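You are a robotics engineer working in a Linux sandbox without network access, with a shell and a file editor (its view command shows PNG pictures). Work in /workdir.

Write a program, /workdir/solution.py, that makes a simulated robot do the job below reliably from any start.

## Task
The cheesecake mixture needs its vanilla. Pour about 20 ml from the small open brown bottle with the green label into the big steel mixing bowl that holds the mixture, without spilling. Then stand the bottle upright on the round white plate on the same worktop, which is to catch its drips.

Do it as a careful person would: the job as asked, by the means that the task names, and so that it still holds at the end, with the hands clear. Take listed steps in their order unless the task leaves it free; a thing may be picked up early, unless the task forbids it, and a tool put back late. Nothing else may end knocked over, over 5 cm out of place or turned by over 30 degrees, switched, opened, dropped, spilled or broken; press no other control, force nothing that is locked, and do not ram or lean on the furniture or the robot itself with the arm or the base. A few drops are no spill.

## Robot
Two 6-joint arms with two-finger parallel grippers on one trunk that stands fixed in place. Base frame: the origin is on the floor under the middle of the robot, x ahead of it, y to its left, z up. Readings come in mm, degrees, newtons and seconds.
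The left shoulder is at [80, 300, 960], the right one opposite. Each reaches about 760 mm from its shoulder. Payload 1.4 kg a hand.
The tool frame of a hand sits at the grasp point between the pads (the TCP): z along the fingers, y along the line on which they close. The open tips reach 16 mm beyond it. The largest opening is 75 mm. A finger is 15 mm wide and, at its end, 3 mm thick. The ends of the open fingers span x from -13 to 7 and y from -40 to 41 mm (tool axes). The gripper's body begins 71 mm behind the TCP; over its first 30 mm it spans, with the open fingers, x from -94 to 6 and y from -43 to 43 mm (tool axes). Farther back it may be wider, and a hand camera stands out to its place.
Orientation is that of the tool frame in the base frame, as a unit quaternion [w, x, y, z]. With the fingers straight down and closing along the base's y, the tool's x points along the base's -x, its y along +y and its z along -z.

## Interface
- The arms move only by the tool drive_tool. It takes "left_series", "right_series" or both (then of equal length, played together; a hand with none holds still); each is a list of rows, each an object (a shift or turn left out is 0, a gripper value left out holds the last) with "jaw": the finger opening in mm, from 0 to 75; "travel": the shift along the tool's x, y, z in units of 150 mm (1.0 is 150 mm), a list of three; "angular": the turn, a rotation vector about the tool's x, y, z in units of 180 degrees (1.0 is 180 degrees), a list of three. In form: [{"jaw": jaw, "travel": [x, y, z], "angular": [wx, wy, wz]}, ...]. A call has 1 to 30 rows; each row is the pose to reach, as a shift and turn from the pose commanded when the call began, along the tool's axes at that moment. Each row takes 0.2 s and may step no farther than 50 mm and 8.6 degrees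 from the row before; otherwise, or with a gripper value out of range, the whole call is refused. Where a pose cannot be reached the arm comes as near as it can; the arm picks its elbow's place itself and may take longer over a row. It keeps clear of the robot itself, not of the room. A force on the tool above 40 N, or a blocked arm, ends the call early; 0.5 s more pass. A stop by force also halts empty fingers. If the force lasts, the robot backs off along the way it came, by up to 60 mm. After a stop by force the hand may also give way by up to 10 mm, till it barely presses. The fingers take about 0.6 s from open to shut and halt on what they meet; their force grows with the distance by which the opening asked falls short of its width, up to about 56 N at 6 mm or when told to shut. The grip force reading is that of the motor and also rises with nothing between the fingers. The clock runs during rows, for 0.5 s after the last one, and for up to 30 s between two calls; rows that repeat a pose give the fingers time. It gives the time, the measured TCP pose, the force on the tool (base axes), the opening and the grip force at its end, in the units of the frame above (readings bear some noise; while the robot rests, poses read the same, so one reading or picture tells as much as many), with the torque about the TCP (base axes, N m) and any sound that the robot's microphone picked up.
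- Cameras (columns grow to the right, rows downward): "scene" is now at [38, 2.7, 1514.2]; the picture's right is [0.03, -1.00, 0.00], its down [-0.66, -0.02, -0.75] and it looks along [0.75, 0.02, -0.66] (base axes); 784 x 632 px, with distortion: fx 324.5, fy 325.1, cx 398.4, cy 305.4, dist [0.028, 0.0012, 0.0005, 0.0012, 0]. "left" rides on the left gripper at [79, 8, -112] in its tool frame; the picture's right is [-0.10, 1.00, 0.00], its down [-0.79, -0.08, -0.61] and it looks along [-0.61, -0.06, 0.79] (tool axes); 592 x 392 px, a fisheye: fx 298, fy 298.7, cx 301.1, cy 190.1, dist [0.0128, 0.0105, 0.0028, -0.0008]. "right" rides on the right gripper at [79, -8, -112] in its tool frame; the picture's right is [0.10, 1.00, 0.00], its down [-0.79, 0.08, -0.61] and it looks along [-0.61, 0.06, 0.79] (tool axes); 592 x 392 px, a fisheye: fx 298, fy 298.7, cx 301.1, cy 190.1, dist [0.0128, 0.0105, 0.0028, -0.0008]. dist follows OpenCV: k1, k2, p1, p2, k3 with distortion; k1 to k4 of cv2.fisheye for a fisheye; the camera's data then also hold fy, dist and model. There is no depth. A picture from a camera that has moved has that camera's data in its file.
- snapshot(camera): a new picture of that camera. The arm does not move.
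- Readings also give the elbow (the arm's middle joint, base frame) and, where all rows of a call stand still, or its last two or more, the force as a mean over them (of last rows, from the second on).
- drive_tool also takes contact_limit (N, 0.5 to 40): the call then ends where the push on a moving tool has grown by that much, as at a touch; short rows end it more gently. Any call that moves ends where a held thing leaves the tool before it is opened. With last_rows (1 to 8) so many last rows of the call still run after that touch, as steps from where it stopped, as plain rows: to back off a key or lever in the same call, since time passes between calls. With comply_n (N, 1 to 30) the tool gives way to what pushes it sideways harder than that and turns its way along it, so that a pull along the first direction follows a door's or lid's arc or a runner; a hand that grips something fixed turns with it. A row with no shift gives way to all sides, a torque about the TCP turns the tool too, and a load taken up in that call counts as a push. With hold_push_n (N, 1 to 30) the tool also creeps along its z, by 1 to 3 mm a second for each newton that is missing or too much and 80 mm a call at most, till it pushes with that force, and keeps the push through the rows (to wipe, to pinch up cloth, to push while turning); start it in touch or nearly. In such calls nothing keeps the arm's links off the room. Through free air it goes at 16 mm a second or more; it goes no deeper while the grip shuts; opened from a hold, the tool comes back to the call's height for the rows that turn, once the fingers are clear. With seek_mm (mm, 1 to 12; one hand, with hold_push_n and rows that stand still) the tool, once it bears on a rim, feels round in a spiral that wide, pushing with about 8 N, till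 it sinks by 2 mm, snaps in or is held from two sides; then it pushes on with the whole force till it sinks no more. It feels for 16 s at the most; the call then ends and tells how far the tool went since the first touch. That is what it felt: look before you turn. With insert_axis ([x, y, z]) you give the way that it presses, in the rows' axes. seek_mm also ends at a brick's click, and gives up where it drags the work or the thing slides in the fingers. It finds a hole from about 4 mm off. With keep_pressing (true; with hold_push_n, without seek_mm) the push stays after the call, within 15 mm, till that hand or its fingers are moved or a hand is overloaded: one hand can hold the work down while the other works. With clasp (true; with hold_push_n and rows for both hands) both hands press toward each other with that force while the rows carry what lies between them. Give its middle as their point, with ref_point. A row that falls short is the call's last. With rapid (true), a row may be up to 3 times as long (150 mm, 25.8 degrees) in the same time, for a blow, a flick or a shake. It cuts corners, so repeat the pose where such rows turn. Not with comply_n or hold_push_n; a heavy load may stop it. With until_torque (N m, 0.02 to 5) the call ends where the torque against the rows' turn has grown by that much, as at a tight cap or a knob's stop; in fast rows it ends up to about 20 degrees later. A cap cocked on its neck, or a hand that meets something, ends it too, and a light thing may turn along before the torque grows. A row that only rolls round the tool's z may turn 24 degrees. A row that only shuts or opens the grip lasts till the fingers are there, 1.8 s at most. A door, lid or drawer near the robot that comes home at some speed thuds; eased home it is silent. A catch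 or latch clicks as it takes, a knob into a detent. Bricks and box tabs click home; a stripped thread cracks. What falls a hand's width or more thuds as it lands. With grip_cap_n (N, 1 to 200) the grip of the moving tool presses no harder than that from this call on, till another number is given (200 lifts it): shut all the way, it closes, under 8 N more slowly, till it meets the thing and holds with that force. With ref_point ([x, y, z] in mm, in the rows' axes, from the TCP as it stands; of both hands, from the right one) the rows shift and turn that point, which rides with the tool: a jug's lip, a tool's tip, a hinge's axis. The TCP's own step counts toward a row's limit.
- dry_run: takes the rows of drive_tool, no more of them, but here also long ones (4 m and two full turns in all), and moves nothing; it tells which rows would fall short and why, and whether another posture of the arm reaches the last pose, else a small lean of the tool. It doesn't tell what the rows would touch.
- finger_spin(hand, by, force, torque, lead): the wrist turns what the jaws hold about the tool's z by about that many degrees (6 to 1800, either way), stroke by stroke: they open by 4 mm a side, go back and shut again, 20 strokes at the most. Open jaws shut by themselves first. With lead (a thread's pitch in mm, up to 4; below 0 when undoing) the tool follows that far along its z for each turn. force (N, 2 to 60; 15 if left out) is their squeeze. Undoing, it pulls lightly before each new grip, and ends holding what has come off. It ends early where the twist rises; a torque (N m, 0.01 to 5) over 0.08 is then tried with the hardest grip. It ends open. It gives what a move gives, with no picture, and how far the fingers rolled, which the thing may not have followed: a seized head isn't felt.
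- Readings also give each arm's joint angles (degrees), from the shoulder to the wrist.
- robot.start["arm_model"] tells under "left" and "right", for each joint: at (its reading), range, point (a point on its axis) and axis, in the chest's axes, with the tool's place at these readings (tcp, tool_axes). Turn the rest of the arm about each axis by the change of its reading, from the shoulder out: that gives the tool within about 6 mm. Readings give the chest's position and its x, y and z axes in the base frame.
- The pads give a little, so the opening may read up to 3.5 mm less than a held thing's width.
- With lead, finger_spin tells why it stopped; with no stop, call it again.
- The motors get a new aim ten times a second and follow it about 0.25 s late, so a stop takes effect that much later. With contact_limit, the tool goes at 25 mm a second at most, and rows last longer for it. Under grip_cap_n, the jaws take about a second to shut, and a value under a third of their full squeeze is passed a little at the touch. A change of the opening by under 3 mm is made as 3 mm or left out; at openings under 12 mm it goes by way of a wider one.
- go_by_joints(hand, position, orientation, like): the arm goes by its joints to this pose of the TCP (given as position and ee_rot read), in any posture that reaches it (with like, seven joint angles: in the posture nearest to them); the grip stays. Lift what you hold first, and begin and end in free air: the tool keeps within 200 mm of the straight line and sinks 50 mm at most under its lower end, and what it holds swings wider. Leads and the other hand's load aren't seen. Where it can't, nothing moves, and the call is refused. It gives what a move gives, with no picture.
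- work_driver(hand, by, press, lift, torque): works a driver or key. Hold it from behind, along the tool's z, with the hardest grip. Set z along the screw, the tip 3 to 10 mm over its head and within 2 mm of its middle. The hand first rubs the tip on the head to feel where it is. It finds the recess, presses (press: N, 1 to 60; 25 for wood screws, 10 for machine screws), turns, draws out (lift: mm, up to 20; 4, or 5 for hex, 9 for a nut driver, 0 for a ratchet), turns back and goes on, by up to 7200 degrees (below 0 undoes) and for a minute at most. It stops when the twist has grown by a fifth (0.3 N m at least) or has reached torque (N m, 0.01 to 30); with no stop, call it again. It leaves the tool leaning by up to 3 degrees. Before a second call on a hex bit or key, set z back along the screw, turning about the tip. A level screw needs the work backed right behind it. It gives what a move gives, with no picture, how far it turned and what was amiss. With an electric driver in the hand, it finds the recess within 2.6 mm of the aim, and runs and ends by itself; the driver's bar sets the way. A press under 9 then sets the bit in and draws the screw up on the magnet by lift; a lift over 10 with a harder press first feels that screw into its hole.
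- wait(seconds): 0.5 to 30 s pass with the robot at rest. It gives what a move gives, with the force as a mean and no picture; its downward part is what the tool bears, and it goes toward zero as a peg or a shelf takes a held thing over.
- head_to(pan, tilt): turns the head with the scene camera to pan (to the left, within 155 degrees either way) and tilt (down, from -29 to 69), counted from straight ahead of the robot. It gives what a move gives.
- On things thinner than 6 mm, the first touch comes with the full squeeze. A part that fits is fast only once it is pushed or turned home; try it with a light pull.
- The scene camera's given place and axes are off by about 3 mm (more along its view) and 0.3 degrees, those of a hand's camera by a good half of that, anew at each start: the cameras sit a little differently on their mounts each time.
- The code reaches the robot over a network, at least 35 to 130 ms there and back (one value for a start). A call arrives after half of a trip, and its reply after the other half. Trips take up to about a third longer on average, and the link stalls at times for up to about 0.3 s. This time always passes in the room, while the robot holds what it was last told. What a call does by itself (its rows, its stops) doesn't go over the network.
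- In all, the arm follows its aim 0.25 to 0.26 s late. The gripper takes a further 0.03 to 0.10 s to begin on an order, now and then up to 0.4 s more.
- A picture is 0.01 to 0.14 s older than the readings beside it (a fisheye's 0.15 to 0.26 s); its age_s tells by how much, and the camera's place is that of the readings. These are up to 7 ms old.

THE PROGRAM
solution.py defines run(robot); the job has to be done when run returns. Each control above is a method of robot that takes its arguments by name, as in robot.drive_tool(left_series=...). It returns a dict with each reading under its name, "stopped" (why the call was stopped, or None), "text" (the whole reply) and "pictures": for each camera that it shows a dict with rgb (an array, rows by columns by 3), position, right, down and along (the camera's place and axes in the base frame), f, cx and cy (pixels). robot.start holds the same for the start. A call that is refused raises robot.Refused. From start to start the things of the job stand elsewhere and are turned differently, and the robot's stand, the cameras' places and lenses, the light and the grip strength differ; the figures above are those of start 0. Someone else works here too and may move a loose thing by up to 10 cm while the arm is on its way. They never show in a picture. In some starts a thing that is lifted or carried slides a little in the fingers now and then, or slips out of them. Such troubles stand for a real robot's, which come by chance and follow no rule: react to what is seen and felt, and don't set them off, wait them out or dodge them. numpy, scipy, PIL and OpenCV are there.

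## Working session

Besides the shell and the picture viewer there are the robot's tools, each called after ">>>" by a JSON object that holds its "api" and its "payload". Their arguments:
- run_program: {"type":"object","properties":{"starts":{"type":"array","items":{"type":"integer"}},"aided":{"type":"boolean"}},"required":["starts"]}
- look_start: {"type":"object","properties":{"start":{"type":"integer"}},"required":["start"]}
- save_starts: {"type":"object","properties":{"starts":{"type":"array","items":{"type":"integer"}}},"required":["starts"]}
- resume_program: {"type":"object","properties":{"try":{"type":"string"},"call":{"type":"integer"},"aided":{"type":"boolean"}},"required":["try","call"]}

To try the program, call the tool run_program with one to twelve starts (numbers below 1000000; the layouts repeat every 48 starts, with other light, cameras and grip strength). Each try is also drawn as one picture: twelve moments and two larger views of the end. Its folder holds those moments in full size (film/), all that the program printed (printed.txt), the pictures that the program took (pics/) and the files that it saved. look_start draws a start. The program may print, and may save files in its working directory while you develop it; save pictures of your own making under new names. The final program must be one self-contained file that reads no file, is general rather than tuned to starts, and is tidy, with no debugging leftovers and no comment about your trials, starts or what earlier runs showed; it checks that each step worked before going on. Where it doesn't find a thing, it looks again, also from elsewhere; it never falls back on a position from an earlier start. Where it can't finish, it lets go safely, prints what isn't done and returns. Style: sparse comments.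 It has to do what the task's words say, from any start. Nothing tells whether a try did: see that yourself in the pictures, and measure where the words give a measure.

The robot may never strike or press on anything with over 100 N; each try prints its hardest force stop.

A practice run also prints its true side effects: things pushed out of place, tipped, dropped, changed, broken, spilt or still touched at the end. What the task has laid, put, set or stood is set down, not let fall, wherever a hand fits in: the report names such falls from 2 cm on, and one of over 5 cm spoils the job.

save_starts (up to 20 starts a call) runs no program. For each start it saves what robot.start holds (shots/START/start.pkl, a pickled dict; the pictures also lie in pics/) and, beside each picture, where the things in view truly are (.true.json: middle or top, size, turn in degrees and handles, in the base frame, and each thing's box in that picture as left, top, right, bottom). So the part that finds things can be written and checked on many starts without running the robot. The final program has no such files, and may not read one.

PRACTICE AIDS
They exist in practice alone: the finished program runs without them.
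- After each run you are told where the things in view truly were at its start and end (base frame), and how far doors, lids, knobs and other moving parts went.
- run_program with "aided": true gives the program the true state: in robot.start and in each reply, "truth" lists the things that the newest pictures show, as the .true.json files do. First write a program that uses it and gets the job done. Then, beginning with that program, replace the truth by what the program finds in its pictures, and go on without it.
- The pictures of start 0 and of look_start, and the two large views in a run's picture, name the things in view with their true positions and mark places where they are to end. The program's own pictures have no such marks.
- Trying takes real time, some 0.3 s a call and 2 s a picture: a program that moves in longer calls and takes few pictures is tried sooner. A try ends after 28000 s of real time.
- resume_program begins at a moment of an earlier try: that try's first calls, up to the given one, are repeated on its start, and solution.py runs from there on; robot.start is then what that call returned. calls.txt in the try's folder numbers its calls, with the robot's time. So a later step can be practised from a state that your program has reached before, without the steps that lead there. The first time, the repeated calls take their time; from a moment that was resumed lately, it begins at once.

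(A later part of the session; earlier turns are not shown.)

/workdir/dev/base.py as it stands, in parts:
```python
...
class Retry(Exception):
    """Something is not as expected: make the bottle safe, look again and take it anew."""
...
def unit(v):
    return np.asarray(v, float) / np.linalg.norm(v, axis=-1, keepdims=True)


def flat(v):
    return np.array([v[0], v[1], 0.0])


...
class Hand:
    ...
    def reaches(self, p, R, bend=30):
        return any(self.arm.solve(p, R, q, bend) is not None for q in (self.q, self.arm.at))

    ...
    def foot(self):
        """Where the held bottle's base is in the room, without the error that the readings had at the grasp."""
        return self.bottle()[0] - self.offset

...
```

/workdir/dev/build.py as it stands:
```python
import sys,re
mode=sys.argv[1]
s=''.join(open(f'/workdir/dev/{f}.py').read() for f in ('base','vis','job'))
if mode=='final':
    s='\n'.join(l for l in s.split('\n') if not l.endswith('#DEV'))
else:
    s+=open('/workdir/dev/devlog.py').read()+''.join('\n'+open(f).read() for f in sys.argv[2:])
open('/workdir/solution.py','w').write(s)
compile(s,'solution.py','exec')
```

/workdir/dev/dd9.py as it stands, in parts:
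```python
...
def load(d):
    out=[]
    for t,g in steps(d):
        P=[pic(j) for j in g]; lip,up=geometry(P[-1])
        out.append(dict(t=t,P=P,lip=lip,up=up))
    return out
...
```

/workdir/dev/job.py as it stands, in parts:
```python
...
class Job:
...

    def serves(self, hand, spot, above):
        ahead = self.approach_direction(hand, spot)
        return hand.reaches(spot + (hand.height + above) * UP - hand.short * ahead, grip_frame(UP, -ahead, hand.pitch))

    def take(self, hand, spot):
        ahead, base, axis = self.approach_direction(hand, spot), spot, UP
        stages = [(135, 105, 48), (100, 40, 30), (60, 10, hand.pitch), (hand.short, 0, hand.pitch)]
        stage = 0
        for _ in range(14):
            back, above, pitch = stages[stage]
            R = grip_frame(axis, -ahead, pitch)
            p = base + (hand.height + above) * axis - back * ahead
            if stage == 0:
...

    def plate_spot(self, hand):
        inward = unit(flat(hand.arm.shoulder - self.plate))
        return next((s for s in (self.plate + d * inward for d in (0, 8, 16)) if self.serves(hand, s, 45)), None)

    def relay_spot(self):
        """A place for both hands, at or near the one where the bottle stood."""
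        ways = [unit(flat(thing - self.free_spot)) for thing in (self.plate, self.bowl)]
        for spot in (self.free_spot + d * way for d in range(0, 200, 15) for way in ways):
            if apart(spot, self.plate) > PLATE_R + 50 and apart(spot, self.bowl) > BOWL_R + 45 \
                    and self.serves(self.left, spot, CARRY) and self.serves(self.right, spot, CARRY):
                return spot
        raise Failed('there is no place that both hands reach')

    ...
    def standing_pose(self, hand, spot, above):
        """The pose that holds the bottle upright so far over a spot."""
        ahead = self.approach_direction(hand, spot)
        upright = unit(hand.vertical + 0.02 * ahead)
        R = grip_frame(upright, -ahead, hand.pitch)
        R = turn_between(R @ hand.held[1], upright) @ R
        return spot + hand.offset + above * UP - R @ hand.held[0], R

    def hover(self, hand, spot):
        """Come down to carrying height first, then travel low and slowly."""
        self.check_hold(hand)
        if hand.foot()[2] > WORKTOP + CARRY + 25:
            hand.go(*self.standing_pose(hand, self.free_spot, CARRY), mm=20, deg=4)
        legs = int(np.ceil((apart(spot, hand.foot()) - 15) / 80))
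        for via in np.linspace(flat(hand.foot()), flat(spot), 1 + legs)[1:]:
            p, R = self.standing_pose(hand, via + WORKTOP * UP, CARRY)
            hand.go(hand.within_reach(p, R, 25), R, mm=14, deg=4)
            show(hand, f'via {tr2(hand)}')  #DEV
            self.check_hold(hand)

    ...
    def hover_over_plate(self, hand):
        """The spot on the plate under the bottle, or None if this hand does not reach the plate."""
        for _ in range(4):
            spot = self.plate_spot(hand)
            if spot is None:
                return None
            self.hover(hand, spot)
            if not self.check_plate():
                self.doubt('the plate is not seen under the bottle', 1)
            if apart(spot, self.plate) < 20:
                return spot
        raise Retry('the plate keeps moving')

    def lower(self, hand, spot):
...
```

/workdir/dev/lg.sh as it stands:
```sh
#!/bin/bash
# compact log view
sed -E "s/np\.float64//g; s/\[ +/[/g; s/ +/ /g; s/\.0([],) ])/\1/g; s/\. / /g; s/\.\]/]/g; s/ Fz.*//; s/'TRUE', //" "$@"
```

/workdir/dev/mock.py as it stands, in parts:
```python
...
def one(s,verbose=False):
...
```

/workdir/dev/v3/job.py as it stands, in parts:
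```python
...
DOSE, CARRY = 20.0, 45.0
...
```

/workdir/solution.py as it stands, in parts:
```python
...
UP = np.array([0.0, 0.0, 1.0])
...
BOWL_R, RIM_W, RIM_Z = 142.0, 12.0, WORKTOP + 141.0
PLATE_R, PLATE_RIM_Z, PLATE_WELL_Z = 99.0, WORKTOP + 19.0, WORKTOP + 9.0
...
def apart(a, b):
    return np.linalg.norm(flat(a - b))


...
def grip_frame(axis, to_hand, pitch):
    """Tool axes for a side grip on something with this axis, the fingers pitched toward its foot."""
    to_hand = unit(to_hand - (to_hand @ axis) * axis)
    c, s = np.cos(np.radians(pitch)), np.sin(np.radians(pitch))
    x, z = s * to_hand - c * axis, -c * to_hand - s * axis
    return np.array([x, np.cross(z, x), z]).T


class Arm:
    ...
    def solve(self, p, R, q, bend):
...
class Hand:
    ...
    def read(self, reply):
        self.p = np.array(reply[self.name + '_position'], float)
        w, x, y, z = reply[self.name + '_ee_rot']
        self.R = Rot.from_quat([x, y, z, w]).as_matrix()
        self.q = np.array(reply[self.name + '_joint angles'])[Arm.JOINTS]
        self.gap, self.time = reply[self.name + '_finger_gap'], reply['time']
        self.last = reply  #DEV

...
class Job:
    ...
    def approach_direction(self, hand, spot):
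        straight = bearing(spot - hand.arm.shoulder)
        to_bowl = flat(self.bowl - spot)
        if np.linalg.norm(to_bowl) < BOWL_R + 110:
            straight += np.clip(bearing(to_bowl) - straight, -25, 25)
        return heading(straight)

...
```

>>> {"api": "run_program", "payload": {"starts": [1,5,24,13,17,35], "aided": true}}

```text
start 1: the program ran to its end; ended at 156 s after 241 calls; force stops 0; side effects: none; picture: runs/026_start1/film.png
truly, at the start (base frame, mm): vanilla extract bottle middle [549.0, 106.0, 962.0], turned -88.0 degrees; steel mixing bowl middle [685.0, 266.0, 973.0], turned -45.0 degrees; side plate middle [697.0, -187.0, 910.0], turned 126.0 degrees; hand mixer middle [463.0, 361.0, 1002.0], turned -26.0 degrees; beater middle [563.0, 294.0, 1057.0], turned 64.0 degrees; beater middle [579.0, 326.0, 1057.0], turned 64.0 degrees; front left ring key middle [678.0, 162.0, 903.0], slid to -0.0 (shut 0.0, open 2.0); back left ring key middle [697.0, 144.0, 903.0], slid to -0.0 (shut 0.0, open 2.0); front right ring key middle [715.0, 125.0, 903.0], slid to -0.0 (shut 0.0, open 2.0); back right ring key middle [733.0, 107.0, 903.0], slid to -0.0 (shut 0.0, open 2.0); right pan cupboard door middle [427.0, 321.0, 509.0], turned to 0.0 degrees (shut 0.0, open 92.0); hob minus key middle [759.0, 81.0, 903.0], slid to -0.0 (shut 0.0, open 2.0); bamboo chopping board middle [642.0, 542.0, 911.0], turned -47.0 degrees; hob plus key middle [779.0, 61.0, 903.0], slid to -0.0 (shut 0.0, open 2.0); strawberry middle [617.0, 589.0, 941.0], turned -25.0 degrees; top baking drawer middle [799.0, -170.0, 756.0], slid to 0.0 (shut 0.0, open 380.0)
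truly, at the end (base frame, mm): vanilla extract bottle middle [698.0, -179.0, 968.0], turned -126.0 degrees; steel mixing bowl middle [685.0, 266.0, 973.0], turned -45.0 degrees; side plate middle [697.0, -187.0, 910.0], turned 126.0 degrees; mixer speed switch middle [403.0, 390.0, 1014.0], slid to -0.0 (shut 0.0, open 21.0); hand mixer middle [463.0, 361.0, 1002.0], turned -26.0 degrees; beater middle [563.0, 294.0, 1057.0], turned 64.0 degrees; beater middle [579.0, 326.0, 1057.0], turned 64.0 degrees; front left ring key middle [678.0, 162.0, 903.0], slid to -0.0 (shut 0.0, open 2.0); back left ring key middle [697.0, 144.0, 903.0], slid to -0.0 (shut 0.0, open 2.0); dessert glass middle [414.0, 688.0, 941.0], turned -45.0 degrees; front right ring key middle [715.0, 125.0, 903.0], slid to -0.0 (shut 0.0, open 2.0); bamboo chopping board middle [642.0, 542.0, 911.0], turned -47.0 degrees
truly, parts that move: front left ring key slides from 0 (shut) to 2 (open) mm: -0 at the start, -0 to -0 on the way, -0 at the end; back left ring key slides from 0 (shut) to 2 (open) mm: -0 at the start, -0 to -0 on the way, -0 at the end; front right ring key slides from 0 (shut) to 2 (open) mm: -0 at the start, -0 to -0 on the way, -0 at the end; back right ring key slides from 0 (shut) to 2 (open) mm: -0 at the start, -0 to -0 on the way, -0 at the end; right pan cupboard door turns from 0 (shut) to 92 (open) degrees: 0 at the start, 0 to 0 on the way, 0 at the end; hob minus key slides from 0 (shut) to 2 (open) mm: -0 at the start, -0 to -0 on the way, -0 at the end; hob plus key slides from 0 (shut) to 2 (open) mm: -0 at the start, -0 to -0 on the way, -0 at the end; top baking drawer slides from 0 (shut) to 380 (open) mm: 0 at the start, 0 to 0 on the way, 0 at the end
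The vanilla is poured and the bottle stands on the plate.

start 5: the program ran to its end; ended at 189 s after 421 calls; force stops 0; side effects: none; picture: runs/026_start5/film.png
truly, at the start (base frame, mm): vanilla extract bottle middle [470.0, -83.0, 962.0], turned -130.0 degrees; steel mixing bowl middle [649.0, 231.0, 973.0], turned -45.0 degrees; side plate middle [626.0, -228.0, 910.0], turned -18.0 degrees; mixer speed switch middle [368.0, 355.0, 1014.0], slid to -0.0 (shut 0.0, open 21.0); hand mixer middle [428.0, 326.0, 1002.0], turned -26.0 degrees; beater middle [528.0, 258.0, 1057.0], turned 64.0 degrees; beater middle [543.0, 291.0, 1057.0], turned 64.0 degrees; front left ring key middle [643.0, 127.0, 903.0], slid to -0.0 (shut 0.0, open 2.0); back left ring key middle [661.0, 108.0, 903.0], slid to -0.0 (shut 0.0, open 2.0); right pan cupboard door middle [391.0, 286.0, 509.0], turned to 0.0 degrees (shut 0.0, open 92.0); top baking drawer middle [764.0, -205.0, 756.0], slid to 0.0 (shut 0.0, open 380.0); bamboo chopping board middle [607.0, 507.0, 911.0], turned -47.0 degrees; front right ring key middle [680.0, 90.0, 903.0], slid to -0.0 (shut 0.0, open 2.0); dessert glass middle [378.0, 653.0, 941.0], turned -45.0 degrees; black bottle cap middle [785.0, -148.0, 908.0], turned -45.0 degrees; strawberry middle [582.0, 554.0, 941.0], turned -25.0 degrees
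truly, at the end (base frame, mm): vanilla extract bottle middle [635.0, -228.0, 968.0], turned -139.0 degrees; steel mixing bowl middle [649.0, 231.0, 973.0], turned -45.0 degrees; side plate middle [626.0, -228.0, 910.0], turned -18.0 degrees; mixer speed switch middle [368.0, 355.0, 1014.0], slid to -0.0 (shut 0.0, open 21.0); hand mixer middle [428.0, 326.0, 1002.0], turned -26.0 degrees; beater middle [528.0, 258.0, 1057.0], turned 64.0 degrees; beater middle [543.0, 291.0, 1057.0], turned 64.0 degrees; front left ring key middle [643.0, 127.0, 903.0], slid to -0.0 (shut 0.0, open 2.0); bamboo chopping board middle [607.0, 507.0, 911.0], turned -47.0 degrees; dessert glass middle [378.0, 653.0, 941.0], turned -45.0 degrees; back left ring key middle [661.0, 108.0, 903.0], slid to -0.0 (shut 0.0, open 2.0); strawberry middle [582.0, 554.0, 941.0], turned -25.0 degrees; front right ring key middle [680.0, 90.0, 903.0], slid to -0.0 (shut 0.0, open 2.0)
truly, parts that move: mixer speed switch slides from 0 (shut) to 21 (open) mm: -0 at the start, -0 to -0 on the way, -0 at the end; front left ring key slides from 0 (shut) to 2 (open) mm: -0 at the start, -0 to -0 on the way, -0 at the end; back left ring key slides from 0 (shut) to 2 (open) mm: -0 at the start, -0 to -0 on the way, -0 at the end; right pan cupboard door turns from 0 (shut) to 92 (open) degrees: 0 at the start, 0 to 0 on the way, 0 at the end; top baking drawer slides from 0 (shut) to 380 (open) mm: 0 at the start, 0 to 0 on the way, 0 at the end; front right ring key slides from 0 (shut) to 2 (open) mm: -0 at the start, -0 to -0 on the way, -0 at the end; back right ring key slides from 0 (shut) to 2 (open) mm: -0 at the start, -0 to -0 on the way, -0 at the end; hob minus key slides from 0 (shut)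 to 2 (open) mm: -0 at the start, -0 to -0 on the way, -0 at the end
the bottle has slid too far in the fingers; trying again
The vanilla is poured and the bottle stands on the plate.

start 24: the program ran to its end; ended at 177 s after 325 calls; force stops 0; side effects: none; picture: runs/026_start24/film.png
truly, at the start (base frame, mm): vanilla extract bottle middle [518.0, 61.0, 962.0], turned 94.0 degrees; steel mixing bowl middle [649.0, 231.0, 973.0], turned -45.0 degrees; side plate middle [626.0, -181.0, 910.0], turned 129.0 degrees; mixer speed switch middle [368.0, 355.0, 1014.0], slid to -0.0 (shut 0.0, open 21.0); hand mixer middle [428.0, 326.0, 1002.0], turned -26.0 degrees; beater middle [528.0, 258.0, 1057.0], turned 64.0 degrees; beater middle [543.0, 291.0, 1057.0], turned 64.0 degrees; front left ring key middle [643.0, 127.0, 903.0], slid to -0.0 (shut 0.0, open 2.0); back left ring key middle [661.0, 108.0, 903.0], slid to -0.0 (shut 0.0, open 2.0); right pan cupboard door middle [391.0, 286.0, 509.0], turned to 0.0 degrees (shut 0.0, open 92.0); top baking drawer middle [764.0, -205.0, 756.0], slid to 0.0 (shut 0.0, open 380.0); bamboo chopping board middle [607.0, 507.0, 911.0], turned -47.0 degrees; front right ring key middle [680.0, 90.0, 903.0], slid to -0.0 (shut 0.0, open 2.0); dessert glass middle [378.0, 653.0, 941.0], turned -45.0 degrees; black bottle cap middle [785.0, -148.0, 908.0], turned -45.0 degrees; strawberry middle [582.0, 554.0, 941.0], turned -25.0 degrees
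truly, at the end (base frame, mm): vanilla extract bottle middle [632.0, -191.0, 968.0], turned 47.0 degrees; steel mixing bowl middle [649.0, 231.0, 973.0], turned -45.0 degrees; side plate middle [626.0, -181.0, 910.0], turned 129.0 degrees; mixer speed switch middle [368.0, 355.0, 1014.0], slid to -0.0 (shut 0.0, open 21.0); hand mixer middle [428.0, 326.0, 1002.0], turned -26.0 degrees; beater middle [528.0, 258.0, 1057.0], turned 64.0 degrees; beater middle [543.0, 291.0, 1057.0], turned 64.0 degrees; front left ring key middle [643.0, 127.0, 903.0], slid to -0.0 (shut 0.0, open 2.0); bamboo chopping board middle [607.0, 507.0, 911.0], turned -47.0 degrees; dessert glass middle [378.0, 653.0, 941.0], turned -45.0 degrees; back left ring key middle [661.0, 108.0, 903.0], slid to -0.0 (shut 0.0, open 2.0); strawberry middle [582.0, 554.0, 941.0], turned -25.0 degrees; front right ring key middle [680.0, 90.0, 903.0], slid to -0.0 (shut 0.0, open 2.0); back right ring key middle [698.0, 71.0, 903.0], slid to -0.0 (shut 0.0, open 2.0)
truly, parts that move: mixer speed switch slides from 0 (shut) to 21 (open) mm: -0 at the start, -0 to -0 on the way, -0 at the end; front left ring key slides from 0 (shut) to 2 (open) mm: -0 at the start, -0 to -0 on the way, -0 at the end; back left ring key slides from 0 (shut) to 2 (open) mm: -0 at the start, -0 to -0 on the way, -0 at the end; right pan cupboard door turns from 0 (shut) to 92 (open) degrees: 0 at the start, 0 to 0 on the way, 0 at the end; top baking drawer slides from 0 (shut) to 380 (open) mm: 0 at the start, 0 to 0 on the way, 0 at the end; front right ring key slides from 0 (shut) to 2 (open) mm: -0 at the start, -0 to -0 on the way, -0 at the end; back right ring key slides from 0 (shut) to 2 (open) mm: -0 at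 the start, -0 to -0 on the way, -0 at the end; hob minus key slides from 0 (shut) to 2 (open) mm: -0 at the start, -0 to -0 on the way, -0 at the end
The vanilla is poured and the bottle stands on the plate.

start 13: the program ran to its end; ended at 132 s after 337 calls; force stops 0; side effects: vanilla bottle tipped; picture: runs/026_start13/film.png
truly, at the start (base frame, mm): vanilla extract bottle middle [536.0, 33.0, 962.0], turned 174.0 degrees; steel mixing bowl middle [685.0, 266.0, 973.0], turned -45.0 degrees; side plate middle [614.0, -140.0, 910.0], turned 30.0 degrees; hand mixer middle [463.0, 361.0, 1002.0], turned -26.0 degrees; beater middle [563.0, 294.0, 1057.0], turned 64.0 degrees; beater middle [579.0, 326.0, 1057.0], turned 64.0 degrees; front left ring key middle [678.0, 162.0, 903.0], slid to -0.0 (shut 0.0, open 2.0); back left ring key middle [697.0, 144.0, 903.0], slid to -0.0 (shut 0.0, open 2.0); front right ring key middle [715.0, 125.0, 903.0], slid to -0.0 (shut 0.0, open 2.0); back right ring key middle [733.0, 107.0, 903.0], slid to -0.0 (shut 0.0, open 2.0); right pan cupboard door middle [427.0, 321.0, 509.0], turned to 0.0 degrees (shut 0.0, open 92.0); hob minus key middle [759.0, 81.0, 903.0], slid to -0.0 (shut 0.0, open 2.0); bamboo chopping board middle [642.0, 542.0, 911.0], turned -47.0 degrees; hob plus key middle [779.0, 61.0, 903.0], slid to -0.0 (shut 0.0, open 2.0); strawberry middle [617.0, 589.0, 941.0], turned -25.0 degrees; top baking drawer middle [799.0, -170.0, 756.0], slid to 0.0 (shut 0.0, open 380.0)
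truly, at the end (base frame, mm): vanilla extract bottle middle [613.0, -159.0, 931.0], turned -135.0 degrees; steel mixing bowl middle [685.0, 266.0, 973.0], turned -45.0 degrees; side plate middle [614.0, -140.0, 910.0], turned 30.0 degrees; mixer speed switch middle [403.0, 390.0, 1014.0], slid to -0.0 (shut 0.0, open 21.0); beater eject button middle [409.0, 387.0, 1062.0], slid to -0.0 (shut 0.0, open 5.0); hand mixer middle [463.0, 361.0, 1002.0], turned -26.0 degrees; beater middle [563.0, 294.0, 1057.0], turned 64.0 degrees; beater middle [579.0, 326.0, 1057.0], turned 64.0 degrees; front left ring key middle [678.0, 162.0, 903.0], slid to -0.0 (shut 0.0, open 2.0); back left ring key middle [697.0, 144.0, 903.0], slid to -0.0 (shut 0.0, open 2.0)
truly, parts that move: front left ring key slides from 0 (shut) to 2 (open) mm: -0 at the start, -0 to -0 on the way, -0 at the end; back left ring key slides from 0 (shut) to 2 (open) mm: -0 at the start, -0 to -0 on the way, -0 at the end; front right ring key slides from 0 (shut) to 2 (open) mm: -0 at the start, -0 to -0 on the way, -0 at the end; back right ring key slides from 0 (shut) to 2 (open) mm: -0 at the start, -0 to -0 on the way, -0 at the end; right pan cupboard door turns from 0 (shut) to 92 (open) degrees: 0 at the start, 0 to 0 on the way, 0 at the end; hob minus key slides from 0 (shut) to 2 (open) mm: -0 at the start, -0 to -0 on the way, -0 at the end; hob plus key slides from 0 (shut) to 2 (open) mm: -0 at the start, -0 to -0 on the way, -0 at the end; top baking drawer slides from 0 (shut) to 380 (open) mm: 0 at the start, 0 to 0 on the way, 0 at the end
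Not done: the bottle is not standing on the plate, because the standing bottle was not found.

start 17: the program ran to its end; ended at 102 s after 176 calls; force stops 0; side effects: none; picture: runs/026_start17/film.png
truly, at the start (base frame, mm): vanilla extract bottle middle [515.0, 34.0, 962.0], turned 176.0 degrees; steel mixing bowl middle [649.0, 302.0, 973.0], turned -45.0 degrees; side plate middle [643.0, -78.0, 910.0], turned -45.0 degrees; mixer speed switch middle [368.0, 425.0, 1014.0], slid to -0.0 (shut 0.0, open 21.0); hand mixer middle [428.0, 397.0, 1002.0], turned -26.0 degrees; beater middle [528.0, 329.0, 1057.0], turned 64.0 degrees; beater middle [543.0, 361.0, 1057.0], turned 64.0 degrees; front left ring key middle [643.0, 197.0, 903.0], slid to -0.0 (shut 0.0, open 2.0); right pan cupboard door middle [391.0, 357.0, 509.0], turned to 0.0 degrees (shut 0.0, open 92.0); bamboo chopping board middle [607.0, 577.0, 911.0], turned -47.0 degrees; back right ring key middle [698.0, 142.0, 903.0], slid to -0.0 (shut 0.0, open 2.0); top baking drawer middle [764.0, -134.0, 756.0], slid to 0.0 (shut 0.0, open 380.0); strawberry middle [582.0, 624.0, 941.0], turned -25.0 degrees; black bottle cap middle [785.0, -78.0, 908.0], turned -45.0 degrees
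truly, at the end (base frame, mm): vanilla extract bottle middle [653.0, -81.0, 968.0], turned 172.0 degrees; steel mixing bowl middle [649.0, 302.0, 973.0], turned -45.0 degrees; side plate middle [643.0, -78.0, 910.0], turned -45.0 degrees; hand mixer middle [428.0, 397.0, 1002.0], turned -26.0 degrees; beater middle [528.0, 329.0, 1057.0], turned 64.0 degrees; beater middle [543.0, 361.0, 1057.0], turned 64.0 degrees; front left ring key middle [643.0, 197.0, 903.0], slid to -0.0 (shut 0.0, open 2.0); bamboo chopping board middle [607.0, 577.0, 911.0], turned -47.0 degrees
truly, parts that move: mixer speed switch slides from 0 (shut) to 21 (open) mm: -0 at the start, -0 to -0 on the way, -0 at the end; front left ring key slides from 0 (shut) to 2 (open) mm: -0 at the start, -0 to -0 on the way, -0 at the end; right pan cupboard door turns from 0 (shut) to 92 (open) degrees: 0 at the start, 0 to 0 on the way, 0 at the end; back right ring key slides from 0 (shut) to 2 (open) mm: -0 at the start, -0 to -0 on the way, -0 at the end; top baking drawer slides from 0 (shut) to 380 (open) mm: 0 at the start, 0 to 0 on the way, 0 at the end; hob minus key slides from 0 (shut) to 2 (open) mm: -0 at the start, -0 to -0 on the way, -0 at the end; back left ring key slides from 0 (shut) to 2 (open) mm: -0 at the start, -0 to -0 on the way, -0 at the end; front right ring key slides from 0 (shut) to 2 (open) mm: -0 at the start, -0 to -0 on the way, -0 at the end
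The vanilla is poured and the bottle stands on the plate.

start 35: the program ran to its end; ended at 165 s after 324 calls; force stops 0; side effects: none; picture: runs/026_start35/film.png
truly, at the start (base frame, mm): vanilla extract bottle middle [488.0, -13.0, 962.0], turned 131.0 degrees; steel mixing bowl middle [649.0, 302.0, 973.0], turned -45.0 degrees; side plate middle [641.0, -150.0, 910.0], turned -136.0 degrees; mixer speed switch middle [368.0, 425.0, 1014.0], slid to -0.0 (shut 0.0, open 21.0); hand mixer middle [428.0, 397.0, 1002.0], turned -26.0 degrees; beater middle [528.0, 329.0, 1057.0], turned 64.0 degrees; beater middle [543.0, 361.0, 1057.0], turned 64.0 degrees; front left ring key middle [643.0, 197.0, 903.0], slid to -0.0 (shut 0.0, open 2.0); back left ring key middle [661.0, 179.0, 903.0], slid to -0.0 (shut 0.0, open 2.0); right pan cupboard door middle [391.0, 357.0, 509.0], turned to 0.0 degrees (shut 0.0, open 92.0); front right ring key middle [680.0, 161.0, 903.0], slid to -0.0 (shut 0.0, open 2.0); bamboo chopping board middle [607.0, 577.0, 911.0], turned -47.0 degrees; back right ring key middle [698.0, 142.0, 903.0], slid to -0.0 (shut 0.0, open 2.0); top baking drawer middle [764.0, -134.0, 756.0], slid to 0.0 (shut 0.0, open 380.0); strawberry middle [582.0, 624.0, 941.0], turned -25.0 degrees; dessert glass middle [378.0, 723.0, 941.0], turned -45.0 degrees
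truly, at the end (base frame, mm): vanilla extract bottle middle [651.0, -156.0, 968.0], turned 112.0 degrees; steel mixing bowl middle [649.0, 302.0, 973.0], turned -45.0 degrees; side plate middle [641.0, -150.0, 910.0], turned -136.0 degrees; hand mixer middle [428.0, 397.0, 1002.0], turned -26.0 degrees; beater middle [528.0, 329.0, 1057.0], turned 64.0 degrees; beater middle [543.0, 361.0, 1057.0], turned 64.0 degrees; front left ring key middle [643.0, 197.0, 903.0], slid to -0.0 (shut 0.0, open 2.0); back left ring key middle [661.0, 179.0, 903.0], slid to -0.0 (shut 0.0, open 2.0); front right ring key middle [680.0, 161.0, 903.0], slid to -0.0 (shut 0.0, open 2.0); back right ring key middle [698.0, 142.0, 903.0], slid to -0.0 (shut 0.0, open 2.0); bamboo chopping board middle [607.0, 577.0, 911.0], turned -47.0 degrees
truly, parts that move: mixer speed switch slides from 0 (shut) to 21 (open) mm: -0 at the start, -0 to -0 on the way, -0 at the end; front left ring key slides from 0 (shut) to 2 (open) mm: -0 at the start, -0 to -0 on the way, -0 at the end; back left ring key slides from 0 (shut) to 2 (open) mm: -0 at the start, -0 to -0 on the way, -0 at the end; right pan cupboard door turns from 0 (shut) to 92 (open) degrees: 0 at the start, 0 to 0 on the way, 0 at the end; front right ring key slides from 0 (shut) to 2 (open) mm: -0 at the start, -0 to -0 on the way, -0 at the end; back right ring key slides from 0 (shut) to 2 (open) mm: -0 at the start, -0 to -0 on the way, -0 at the end; top baking drawer slides from 0 (shut) to 380 (open) mm: 0 at the start, 0 to 0 on the way, 0 at the end; hob minus key slides from 0 (shut) to 2 (open) mm: -0 at the start, -0 to -0 on the way, -0 at the end
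The vanilla is poured and the bottle stands on the plate.
```

```bash
cd /workdir; dev/lg.sh runs/026_start13/log.txt | awk '/^END/{p=1} p' | cut -c1-200; dev/lg.sh runs/026_start13/log.txt | grep -E "^hold|^over|^eased|^offset|^shut" | head -12 | cut -c1-200
```

```text
END 89.87 goal 89.63 87.8
tip -23.87 -> 66.22 read 66.25 t 89.4 ([647, 151, 1128], 68, 1073) [10.8 31.2 66 16.8 88.8 73 ]
back | t 93.1 p [659 94 1135] err [-2 1 -8] [0.3 1.9 -0.2] q [19 40 42 36 103 70] gap 47.2
back | t 96.8 p [544 36 1094] err [1 3 -21] [1.2 2.9 0.6] q [29 27 60 39 91 -1] gap 47.2
plate again [0 0 0] 0.79
hold 1.22 h 61.7 pitch 33.5 lip [-53.1 0.5 -32.8] read [546 35 1094] (([535, 32, 1108], 3, [1044, 1171]))
via ([559, -25, 1000], 1, 937) | t 100.8 p [568 -22 988] err [-4 5 -6] [1 1.7 0.4] q [33 42 58 31 91 -2] gap 47.2
hold 1.22 h 62.3 pitch 36.6 lip [-50.1 0.8 -36 ] read [569 -22 987] (([559, -25, 1000], 1, [937, 1062]))
via ([569, -70, 1023], 1, 960) | t 102.4 p [570 -62 981] err [-2 6 -16] [1.8 2.3 0.4] q [36 58 28 49 90 -1] gap 47.2
hold 1.24 h 64.9 pitch 37.7 lip [-46.5 0.7 -36.5] read [569 -61 978] (([569, -70, 1021], 1, [959, 1084]))
via ([539, -88, 1026], 1, 963) | t 104.1 p [548 -83 988] err [-4 5 -23] [2.6 3 0.2] q [38 59 24 52 90 -1] gap 47.2
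hold 1.26 h 61.2 pitch 37.8 lip [-49.4 0.1 -38.8] read [547 -82 988] (([539, -88, 1026], 1, [963, 1088]))
plate again [-1 1 0] 0.49
ODD ['left hand out of reach, approached as far as the arm can: row 1 (row 1: the arm is stretched; short by 8 mm and 0 degrees)']
down 29.5 borne -48.1 ([537, -86, 980], 5, 917)
down 40.8 borne -31.5 ([530, -81, 983], 4, 919)
down 43.6 borne -23.7 ([532, -82, 983], 4, 919)
down 35.2 borne -27.1 ([534, -84, 982], 3, 919)
down 21.3 borne -36.2 ([535, -85, 984], 3, 921)
down 24.2 borne -28.2 ([538, -87, 988], 2, 925)
down 19.5 borne -27.9 ([538, -88, 984], 2, 921)
down 17.7 borne -24.6 ([541, -89, 982], 2, 919)
down 16.8 borne -20.4 ([543, -91, 982], 1, 920)
down 15.7 borne -16.5 ([544, -92, 982], 2, 919)
down 14.2 borne -13 ([545, -93, 980], 2, 917)
down 4.8 borne -17.4 ([543, -92, 970], 2, 908)
down 4 borne -13.2 ([545, -93, 970], 2, 907)
down 3.8 borne -8.3 ([545, -93, 970], 3, 907)
down 3.4 borne -3.7 ([545, -93, 970], 3, 907)
down 2.9 borne 0.8 ([545, -93, 970], 3, 907)
down 2.2 borne 5.1 ([548, -95, 970], 3, 906)
backed | t 121.1 p [515 -58 935] err [-7 7 -30] [3.1 4 0.1] q [38 38 76 19 90 -1] gap 75.1
locate bowl None [678 268 1041] 0.65
locate plate None [611 -139 909] 0.72
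locate standing bottle None [622 -169 900] 0.45
locate standing bottle (0, 42) [621 -168 900] 0.44
locate standing bottle (15, 48) [627 -158 900] 0.5
locate standing bottle (-15, 48) [624 -162 900] 0.43
locate standing bottle (0, 32) [620 -169 900] 0.47
FAILED the standing bottle was not found
shut 49.8 | t 14.9 p [541 34 935] err [-1 1 3] [0 -0.2 -0 ] q [29 26 101 -6 90 -1] gap 48.4
hold 1.25 h 51 pitch 26.3 lip [-67.2 -0.6 -28.8] read [546 32 946] (([535, 30, 962], 0, [900, 1024]))
offset [10 2 -16] vertical [3.8 -3.7]
hold 1.18 h 50.5 pitch 28 lip [-67.1 -0.6 -30.3] read [548 32 989] (([536, 30, 1003], 1, [941, 1066]))
hold 1.22 h 50.4 pitch 28.6 lip [-66.1 0.4 -32.5] read [547 32 1133] (([534, 29, 1147], 1, [1084, 1209]))
hold 1.23 h 50.5 pitch 27.2 lip [-66.7 -0.2 -31 ] read [659 98 1128] (([644, 97, 1143], 58, [1081, 1204]))
over 22 tilt 67.6 | t 26.6 p [664 138 1106] err [1 -0 -28] [1.5 4.3 0.2] q [11 32 65 17 89 76] gap 47.7
eased tilt 67.5 | t 27.3 p [664 138 1103] err [1 -0 -24] [1.1 3.4 0.2] q [11 32 66 17 89 76] gap 47.7
hold 1.28 h 51 pitch 25.1 lip [-67.6 0.6 -27.6] read [666 149 1106] (([650, 150, 1125], 70, [1071, 1178]))
hold 1.22 h 61.7 pitch 33.5 lip [-53.1 0.5 -32.8] read [546 35 1094] (([535, 32, 1108], 3, [1044, 1171]))
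hold 1.22 h 62.3 pitch 36.6 lip [-50.1 0.8 -36 ] read [569 -22 987] (([559, -25, 1000], 1, [937, 1062]))
hold 1.24 h 64.9 pitch 37.7 lip [-46.5 0.7 -36.5] read [569 -61 978] (([569, -70, 1021], 1, [959, 1084]))
```

View /workdir/runs/026_start13/film.png

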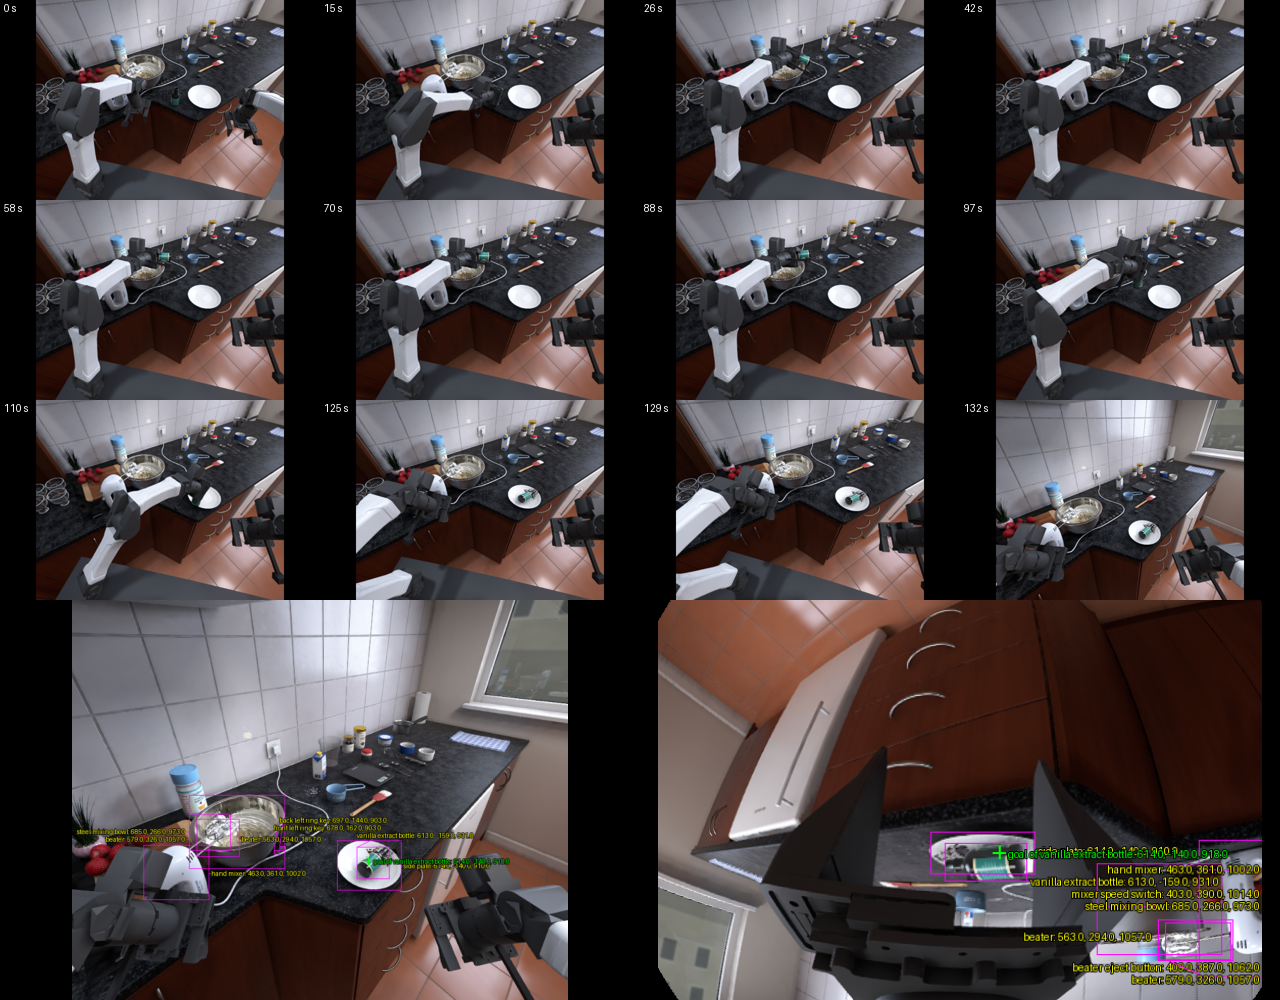

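```bash
cd /workdir && cat > dev/reach.py <<'EOF'
import json,pickle,numpy as np
G={}; exec(open('/workdir/solution.py').read(),G); globals().update(G)
class R_: pass
for s in range(48):
    d=pickle.load(open(f'/workdir/shots/{s}/start.pkl','rb'))
    T={x['name']:np.array(x['centre'],float) for x in json.load(open(f'/workdir/shots/{s}/pics/000_scene.true.json'))['things']}
    r=R_(); r.start=d; job=Job(r); job.bowl=np.r_[T['steel mixing bowl'][:2],RIM_Z]
    plate=np.r_[T['side plate'][:2],PLATE_WELL_Z]; bot=np.r_[T['vanilla extract bottle'][:2],900.]
    def el(hand,spot,above):
        ahead=job.approach_direction(hand,spot)
        q=hand.arm.solve(spot+(hand.height+above)*UP-hand.short*ahead,grip_frame(UP,-ahead,hand.pitch),hand.arm.at,14)
        return -1 if q is None else round(q[2])
    print(s,'L bot',el(job.left,bot,45),'R bot',el(job.right,bot,45),'| L plate',el(job.left,plate,45),'R plate',el(job.right,plate,45),'| dist',round(apart(bot,plate)), round(apart(plate,job.right.arm.shoulder)))
EOF
python3 dev/reach.py | column -c 200
```

```text
bash: column: command not found
Exception ignored on flushing sys.stdout:
BrokenPipeError: [Errno 32] Broken pipe
```

```bash
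cd /workdir && for s in 1 5 17 24 35; do echo == $s; dev/lg.sh runs/026_start$s/log.txt | awk '/^END/{p=1} p' | grep -E "^via|^down|^offset|^hold" | sed -E 's/\| t [0-9.]+//; s/ gap.*//; s/ lip \[[^]]*\]//' | cut -c1-130 | tail -17; done
```

```text
== 1
hold 1.3 h 56.5 pitch 27.1 read [550 121 1005] (([548, 114, 999], 1, [937, 1061]))
via ([580, 41, 1009], 1, 946)  p [583 46 1007] err [-4 -2 -28] [-2 3.1 -0.7] q [28 41 62 17 66 -16]
hold 1.31 h 56.4 pitch 26.8 read [585 48 1012] (([580, 41, 1009], 1, [946, 1071]))
via ([618, -28, 1010], 1, 948)  p [619 -25 1010] err [-4 1 -25] [-1.9 3.2 0.5] q [27 36 71 9 91 -2]
hold 1.3 h 56.9 pitch 26.7 read [620 -23 1015] (([618, -28, 1010], 1, [948, 1072]))
via ([654, -109, 1019], 3, 956)  p [656 -106 1018] err [-6 -0 -15] [-1.3 2.3 0.2] q [18 36 70 9 91 0]
hold 1.35 h 56.6 pitch 28.1 read [655 -106 1023] (([654, -109, 1019], 3, [956, 1082]))
via ([695, -178, 1011], 2, 949)  p [696 -175 1010] err [-6 1 -12] [-0.3 1.9 0.1] q [11 44 58 15 91 0]
hold 1.37 h 56 pitch 28.7 read [696 -175 1016] (([695, -178, 1012], 2, [949, 1074]))
down 23.7 borne -5.5 ([695, -180, 996], 1, 933)
down 17.4 borne -6.8 ([694, -180, 989], 1, 927)
down 13.7 borne -5.5 ([694, -180, 986], 1, 923)
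down 6.9 borne -7.3 ([694, -181, 979], 1, 916)
down 4.2 borne -5 ([694, -180, 977], 1, 914)
down -1.7 borne -5.9 ([694, -180, 970], 1, 908)
down -3.8 borne -3.1 ([695, -180, 968], 1, 906)
down -3.9 borne 1.8 ([698, -180, 968], 1, 906)
== 5
offset [4 -12 -13] vertical [2.5 3.5]
hold 1.27 h 53.9 pitch 26.8 read [492 -92 995] (([484, -87, 1008], 1, [946, 1070]))
hold 1.28 h 53.9 pitch 28.2 read [492 -93 996] (([484, -87, 1008], 1, [946, 1070]))
via ([529, -128, 1014], 1, 951)  p [536 -136 993] err [-8 1 -10] [-0.6 1.9 0.3] q [20 13 105 4 91 -2]
hold 1.31 h 54.3 pitch 26.5 read [538 -134 1001] (([530, -128, 1014], 1, [951, 1076]))
via ([583, -183, 1007], 0, 945)  p [589 -189 986] err [-6 -2 -11] [-0.5 2.2 -0.1] q [12 20 97 4 90 -2]
hold 1.32 h 54.2 pitch 26.2 read [590 -188 993] (([583, -183, 1007], 0, [945, 1069]))
via ([630, -228, 1009], 1, 946)  p [636 -232 987] err [-5 0 -10] [0.3 1.8 0.1] q [7 28 86 5 91 -2]
hold 1.37 h 53.8 pitch 27.9 read [637 -231 995] (([630, -228, 1009], 1, [946, 1071]))
down 22.6 borne -4.5 ([630, -228, 993], 1, 931)
down 17.7 borne -4.3 ([631, -228, 989], 1, 926)
down 12.3 borne -4.8 ([630, -228, 983], 1, 921)
down 7.1 borne -5 ([630, -228, 978], 1, 916)
down 2.4 borne -4.7 ([630, -228, 973], 1, 911)
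down -2.6 borne -4.7 ([631, -228, 968], 1, 906)
down -3 borne -0 ([633, -228, 968], 1, 906)
down -3.3 borne 4.7 ([634, -228, 968], 1, 906)
== 17
hold 1.24 h 52.1 pitch 26.1 read [521 31 1141] (([521, 35, 1128], 1, [1066, 1191]))
via ([575, -16, 1002], 2, 940)  p [570 -20 1006] err [-5 6 -12] [1 2.1 0.3] q [33 30 83 1 92 -2]
hold 1.17 h 52 pitch 26.2 read [574 -23 1016] (([575, -16, 1002], 2, [940, 1065]))
via ([647, -72, 996], 2, 933)  p [643 -78 1009] err [-1 5 -12] [1.4 1.8 0.4] q [33 60 30 24 91 -2]
hold 1.35 h 55.7 pitch 26.7 read [644 -80 1015] (([646, -72, 995], 2, [932, 1058]))
down -1.5 borne -30.2 ([645, -75, 969], 2, 906)
down -0.8 borne -24.5 ([646, -76, 968], 2, 906)
down -2.2 borne -20.9 ([646, -76, 968], 1, 906)
down -1.9 borne -15.7 ([647, -77, 968], 0, 906)
down -2.4 borne -11.2 ([648, -77, 968], 0, 906)
down -2.2 borne -6.1 ([649, -78, 968], 1, 906)
down -2 borne -0.9 ([649, -78, 969], 2, 906)
down -1.8 borne 4.2 ([651, -79, 969], 3, 906)
== 24
hold 1.21 h 54.8 pitch 26.2 read [517 61 1010] (([519, 61, 1008], 0, [946, 1070]))
via ([544, 4, 1012], 1, 949)  p [545 2 1006] err [-5 -3 -18] [-1.3 2.3 -0.8] q [24 30 81 12 59 -12]
hold 1.22 h 55.6 pitch 25.4 read [543 3 1013] (([544, 4, 1012], 1, [949, 1074]))
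via ([571, -56, 1004], 4, 940)  p [573 -57 997] err [-5 -0 -20] [-1.2 3 0.3] q [24 26 88 7 85 3]
hold 1.28 h 55.8 pitch 24.2 read [572 -56 1004] (([571, -56, 1004], 4, [940, 1068]))
via ([594, -116, 1005], 3, 941)  p [597 -117 998] err [-7 2 -23] [-0.8 3.7 0.5] q [18 25 89 6 87 3]
hold 1.31 h 55.7 pitch 24.6 read [594 -116 1005] (([594, -116, 1005], 3, [941, 1068]))
via ([622, -178, 1020], 1, 957)  p [625 -179 1012] err [-7 1 -11] [-0.4 2 0.1] q [11 26 85 6 88 3]
hold 1.27 h 55 pitch 23.7 read [625 -177 1019] (([622, -178, 1021], 1, [958, 1083]))
down 21.4 borne -6.4 ([621, -180, 993], 2, 930)
down 16.5 borne -6.3 ([621, -181, 988], 2, 925)
down 10.7 borne -7.1 ([621, -181, 982], 2, 919)
down 6 borne -6.8 ([621, -181, 977], 2, 914)
down 1 borne -6.8 ([622, -181, 972], 2, 909)
down -2.5 borne -5.3 ([622, -180, 969], 2, 906)
down -3.4 borne -1.2 ([624, -180, 968], 1, 906)
down -3.7 borne 3.6 ([626, -180, 968], 1, 906)
== 35
offset [5 -6 -8] vertical [4.7 -0.1]
hold 1.03 h 57.5 pitch 24.6 read [498 -17 996] (([489, -13, 1004], 1, [941, 1066]))
hold 1.03 h 57.4 pitch 25.3 read [497 -17 997] (([489, -13, 1004], 1, [941, 1066]))
via ([541, -57, 1020], 0, 958)  p [546 -61 1007] err [-6 -1 -12] [-0.9 2.2 0.2] q [25 19 96 4 87 2]
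hold 1.06 h 56.8 pitch 24.8 read [550 -59 1012] (([541, -56, 1020], 0, [958, 1082]))
via ([592, -110, 1008], 2, 945)  p [597 -115 996] err [-6 -2 -10] [-0.9 2 0.2] q [18 26 88 6 86 2]
hold 1.05 h 57.3 pitch 25.9 read [601 -116 1000] (([592, -110, 1008], 2, [945, 1071]))
via ([644, -150, 1007], 2, 944)  p [648 -154 994] err [-7 2 -10] [-0.1 2 0.2] q [13 35 73 13 88 1]
hold 1.15 h 57.3 pitch 24.5 read [652 -156 998] (([644, -150, 1007], 2, [944, 1070]))
down 21.2 borne -6.1 ([647, -154, 992], 2, 930)
down 16.3 borne -6 ([646, -155, 987], 2, 925)
down 10.6 borne -6.7 ([646, -155, 982], 2, 919)
down 6 borne -6.3 ([646, -155, 977], 2, 914)
down 1 borne -6.3 ([646, -156, 972], 2, 909)
down -2.4 borne -4.7 ([646, -156, 969], 2, 906)
down -3 borne -0.3 ([649, -155, 968], 1, 906)
down -3.5 borne 4.2 ([650, -155, 968], 1, 906)
```

```bash
cd /workdir && python3 dev/reach.py | paste - - 
```

```text
0 L bot 97 R bot 66 | L plate -1 R plate 50 | dist 278 670	1 L bot 102 R bot 68 | L plate -1 R plate 62 | dist 328 647
2 L bot 87 R bot 61 | L plate -1 R plate 61 | dist 314 650	3 L bot 50 R bot 66 | L plate -1 R plate 95 | dist 188 559
4 L bot 98 R bot 74 | L plate -1 R plate 63 | dist 230 647	5 L bot 98 R bot 120 | L plate -1 R plate 91 | dist 213 571
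6 L bot 110 R bot 83 | L plate -1 R plate 88 | dist 243 582	7 L bot 95 R bot 83 | L plate -1 R plate 73 | dist 282 624
8 L bot 86 R bot 103 | L plate -1 R plate 88 | dist 199 582	9 L bot 75 R bot 89 | L plate -1 R plate 76 | dist 182 615
10 L bot 93 R bot 53 | L plate -1 R plate 89 | dist 263 579	11 L bot 112 R bot 102 | L plate -1 R plate 67 | dist 306 637
12 L bot 98 R bot 78 | L plate -1 R plate 59 | dist 227 654	13 L bot 102 R bot 90 | L plate -1 R plate 90 | dist 190 577
14 L bot 90 R bot 65 | L plate -1 R plate 72 | dist 265 626	15 L bot 98 R bot 84 | L plate -1 R plate 69 | dist 260 632
16 L bot 91 R bot 105 | L plate -1 R plate 66 | dist 208 640	17 L bot 107 R bot 95 | L plate 34 R plate 73 | dist 170 624
18 L bot 92 R bot 84 | L plate -1 R plate 64 | dist 196 645	19 L bot 93 R bot 55 | L plate 59 R plate 90 | dist 191 574
20 L bot 113 R bot 76 | L plate 75 R plate 93 | dist 198 564	21 L bot 106 R bot 89 | L plate -1 R plate 82 | dist 247 598
22 L bot 92 R bot 99 | L plate -1 R plate 81 | dist 173 602	23 L bot 92 R bot 50 | L plate -1 R plate 70 | dist 252 631
24 L bot 104 R bot 87 | L plate -1 R plate 89 | dist 265 578	25 L bot 95 R bot 121 | L plate -1 R plate 90 | dist 199 575
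26 L bot 94 R bot 87 | L plate -1 R plate 70 | dist 271 630	27 L bot 86 R bot 56 | L plate -1 R plate 58 | dist 206 656
28 L bot 99 R bot 92 | L plate -1 R plate 90 | dist 209 573	29 L bot 103 R bot 97 | L plate -1 R plate 67 | dist 247 637
30 L bot 90 R bot 89 | L plate -1 R plate 58 | dist 278 655	31 L bot 103 R bot 62 | L plate -1 R plate 68 | dist 380 636
32 L bot 99 R bot 89 | L plate -1 R plate 82 | dist 226 598	33 L bot 83 R bot 59 | L plate -1 R plate 65 | dist 219 641
34 L bot 93 R bot 89 | L plate -1 R plate 63 | dist 171 647	35 L bot 106 R bot 108 | L plate -1 R plate 82 | dist 205 600
36 L bot 119 R bot 93 | L plate 66 R plate 97 | dist 194 550	37 L bot 98 R bot 106 | L plate -1 R plate 79 | dist 195 607
38 L bot 88 R bot 82 | L plate -1 R plate 65 | dist 268 643	39 L bot 99 R bot 70 | L plate -1 R plate 75 | dist 310 619
40 L bot 101 R bot 89 | L plate -1 R plate 91 | dist 188 573	41 L bot 92 R bot 84 | L plate 26 R plate 104 | dist 200 525
42 L bot 89 R bot 83 | L plate -1 R plate 44 | dist 285 677	43 L bot 52 R bot 47 | L plate -1 R plate 63 | dist 250 646
44 L bot 109 R bot 75 | L plate -1 R plate 84 | dist 264 593	45 L bot 91 R bot 110 | L plate -1 R plate 74 | dist 199 620
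46 L bot 85 R bot 87 | L plate -1 R plate 68 | dist 218 634	47 L bot 104 R bot 93 | L plate -1 R plate 78 | dist 242 611
```

```bash
cd /workdir && python3 - <<'EOF'
j=open('dev/job.py').read()
old=j[j.index("    def serves("):j.index("    def take(")]
new='''    def serves(self, hand, spot, above, bend=30):
        """Whether the hand reaches a bottle so far over a spot, with the hold it has or else with a new one."""
        if hand.held:
            return hand.reaches(*self.standing_pose(hand, spot, above), bend)
        ahead = self.approach_direction(hand, spot)
        p = spot + (hand.height + above) * UP - hand.short * ahead
        return hand.reaches(p, grip_frame(UP, -ahead, hand.pitch), bend)

'''
j=j.replace(old,new)
old=j[j.index("    def plate_spot("):j.index("    def relay_spot(")]
new='''    def plate_spot(self, hand):
        """A place in the plate's flat middle; a stretched arm flexes, so it is the right hand's last resort."""
        inward = unit(flat(hand.arm.shoulder - self.plate))
        for bend in (55,) if hand is self.left else (55, 42, 30):
            for spot in (self.plate + d * inward for d in (0, 10, 20)):
                if self.serves(hand, spot, CARRY, bend):
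                    return spot
        return None

'''
j=j.replace(old,new)
j=j.replace('''            if apart(spot, self.plate) < 20:
                return spot
        raise Retry('the plate keeps moving')
''','''            if apart(spot, self.plate) < 24 and apart(spot, hand.foot()) < 12:
                return spot
        raise Retry('the bottle could not be brought over the plate')
''')
j=j.replace('''        legs = int(np.ceil((apart(spot, hand.foot()) - 15) / 80))
''','''        legs = int(np.ceil((apart(spot, hand.foot()) - 10) / 80))
''')
open('dev/job.py','w').write(j)
EOF
python3 dev/build.py dev; sed -n 50,90p dev/mock.py
```

```text
    def lg(*a):
        if verbose and a[0]!='ODD': print(*a)
    def show(h,tag): tag=tag.split(' (')[0]; W['tag']=h.name[0]+':'+' '.join(tag.split()[:2 if tag.startswith('take') else 1]); lg(tag,h.p.round(),h.q.round())
    class V: eye=np.array([38,3,1514.])
    G.update(log=lg,show=show,View=lambda p:V,tr=lambda j:'',experiment=lambda j:None,find_bowl=lambda v:(np.r_[bowl[:2],1041],1),find_plate=lambda v:(np.r_[plate[:2],909],1),
      find_standing_bottle=lambda v,f=900:(W['base'].copy(),1),spot_bottle=lambda *a:(W['base'],W['axis'],1.2),fit_bottle=lambda *a:(W['base'],W['axis'],1.2))
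    G['Job'].view=lambda s,c:V; G['Job'].bowl_shift=lambda s:np.zeros(3); G['print']=lambda *a: 'poured and' in a[0] or notes.append(a)
    def pour(job):
        e=next((e for e in (22,18,14,10,5) if job.left.reaches(*job.rolled(*job.pour_pose(82,e),11),55)),0); W['tag']='pour%d'%e; ES.append(e)
        for t in (80,93): job.tip(t-job.tilt()); job.poured=True
        note('q7',118-job.left.q[5])
    G['Job'].pour=pour; G['experiment']=pour
    try: G['run'](R_())
    except Exception as e: notes.append(repr(e))
    lim=dict(q7=8,top=20,rim=35,beat=25,mix=-5,wall=25,plate=8,arms=40,bottle=25,elbow=30)
    bad={k:v for k,v in worst.items() if v[0]<lim[k] or verbose}; e=np.linalg.norm((W['base']-plate)[:2]).round()
    if bad or notes or e>25: print(s,'end',e,bad,notes[:3])
for s in (map(int,sys.argv[1:]) if sys.argv[1:] else range(48)): one(s,len(sys.argv)==2)
from collections import Counter; print(Counter(ES))
```

```bash
cd /workdir && sed -i 's/job.poured=True/job.due=0/' dev/mock.py && time python3 dev/mock.py
```

```text
3 end 0.0 {'q7': (7, 'pour22')} []
5 end 0.0 {'q7': (7, 'pour22')} []
8 end 0.0 {'q7': (7, 'pour22')} []
24 end 0.0 {'q7': (7, 'pour22')} []
25 end 0.0 {'q7': (7, 'pour22')} []
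31 end 0.0 {'rim': (22, 'l:back')} []
41 end 0.0 {'q7': (7, 'pour22')} []
Counter({22: 41, 14: 7})
real	0m17.661s
user	0m17.595s
sys	0m0.047s
```

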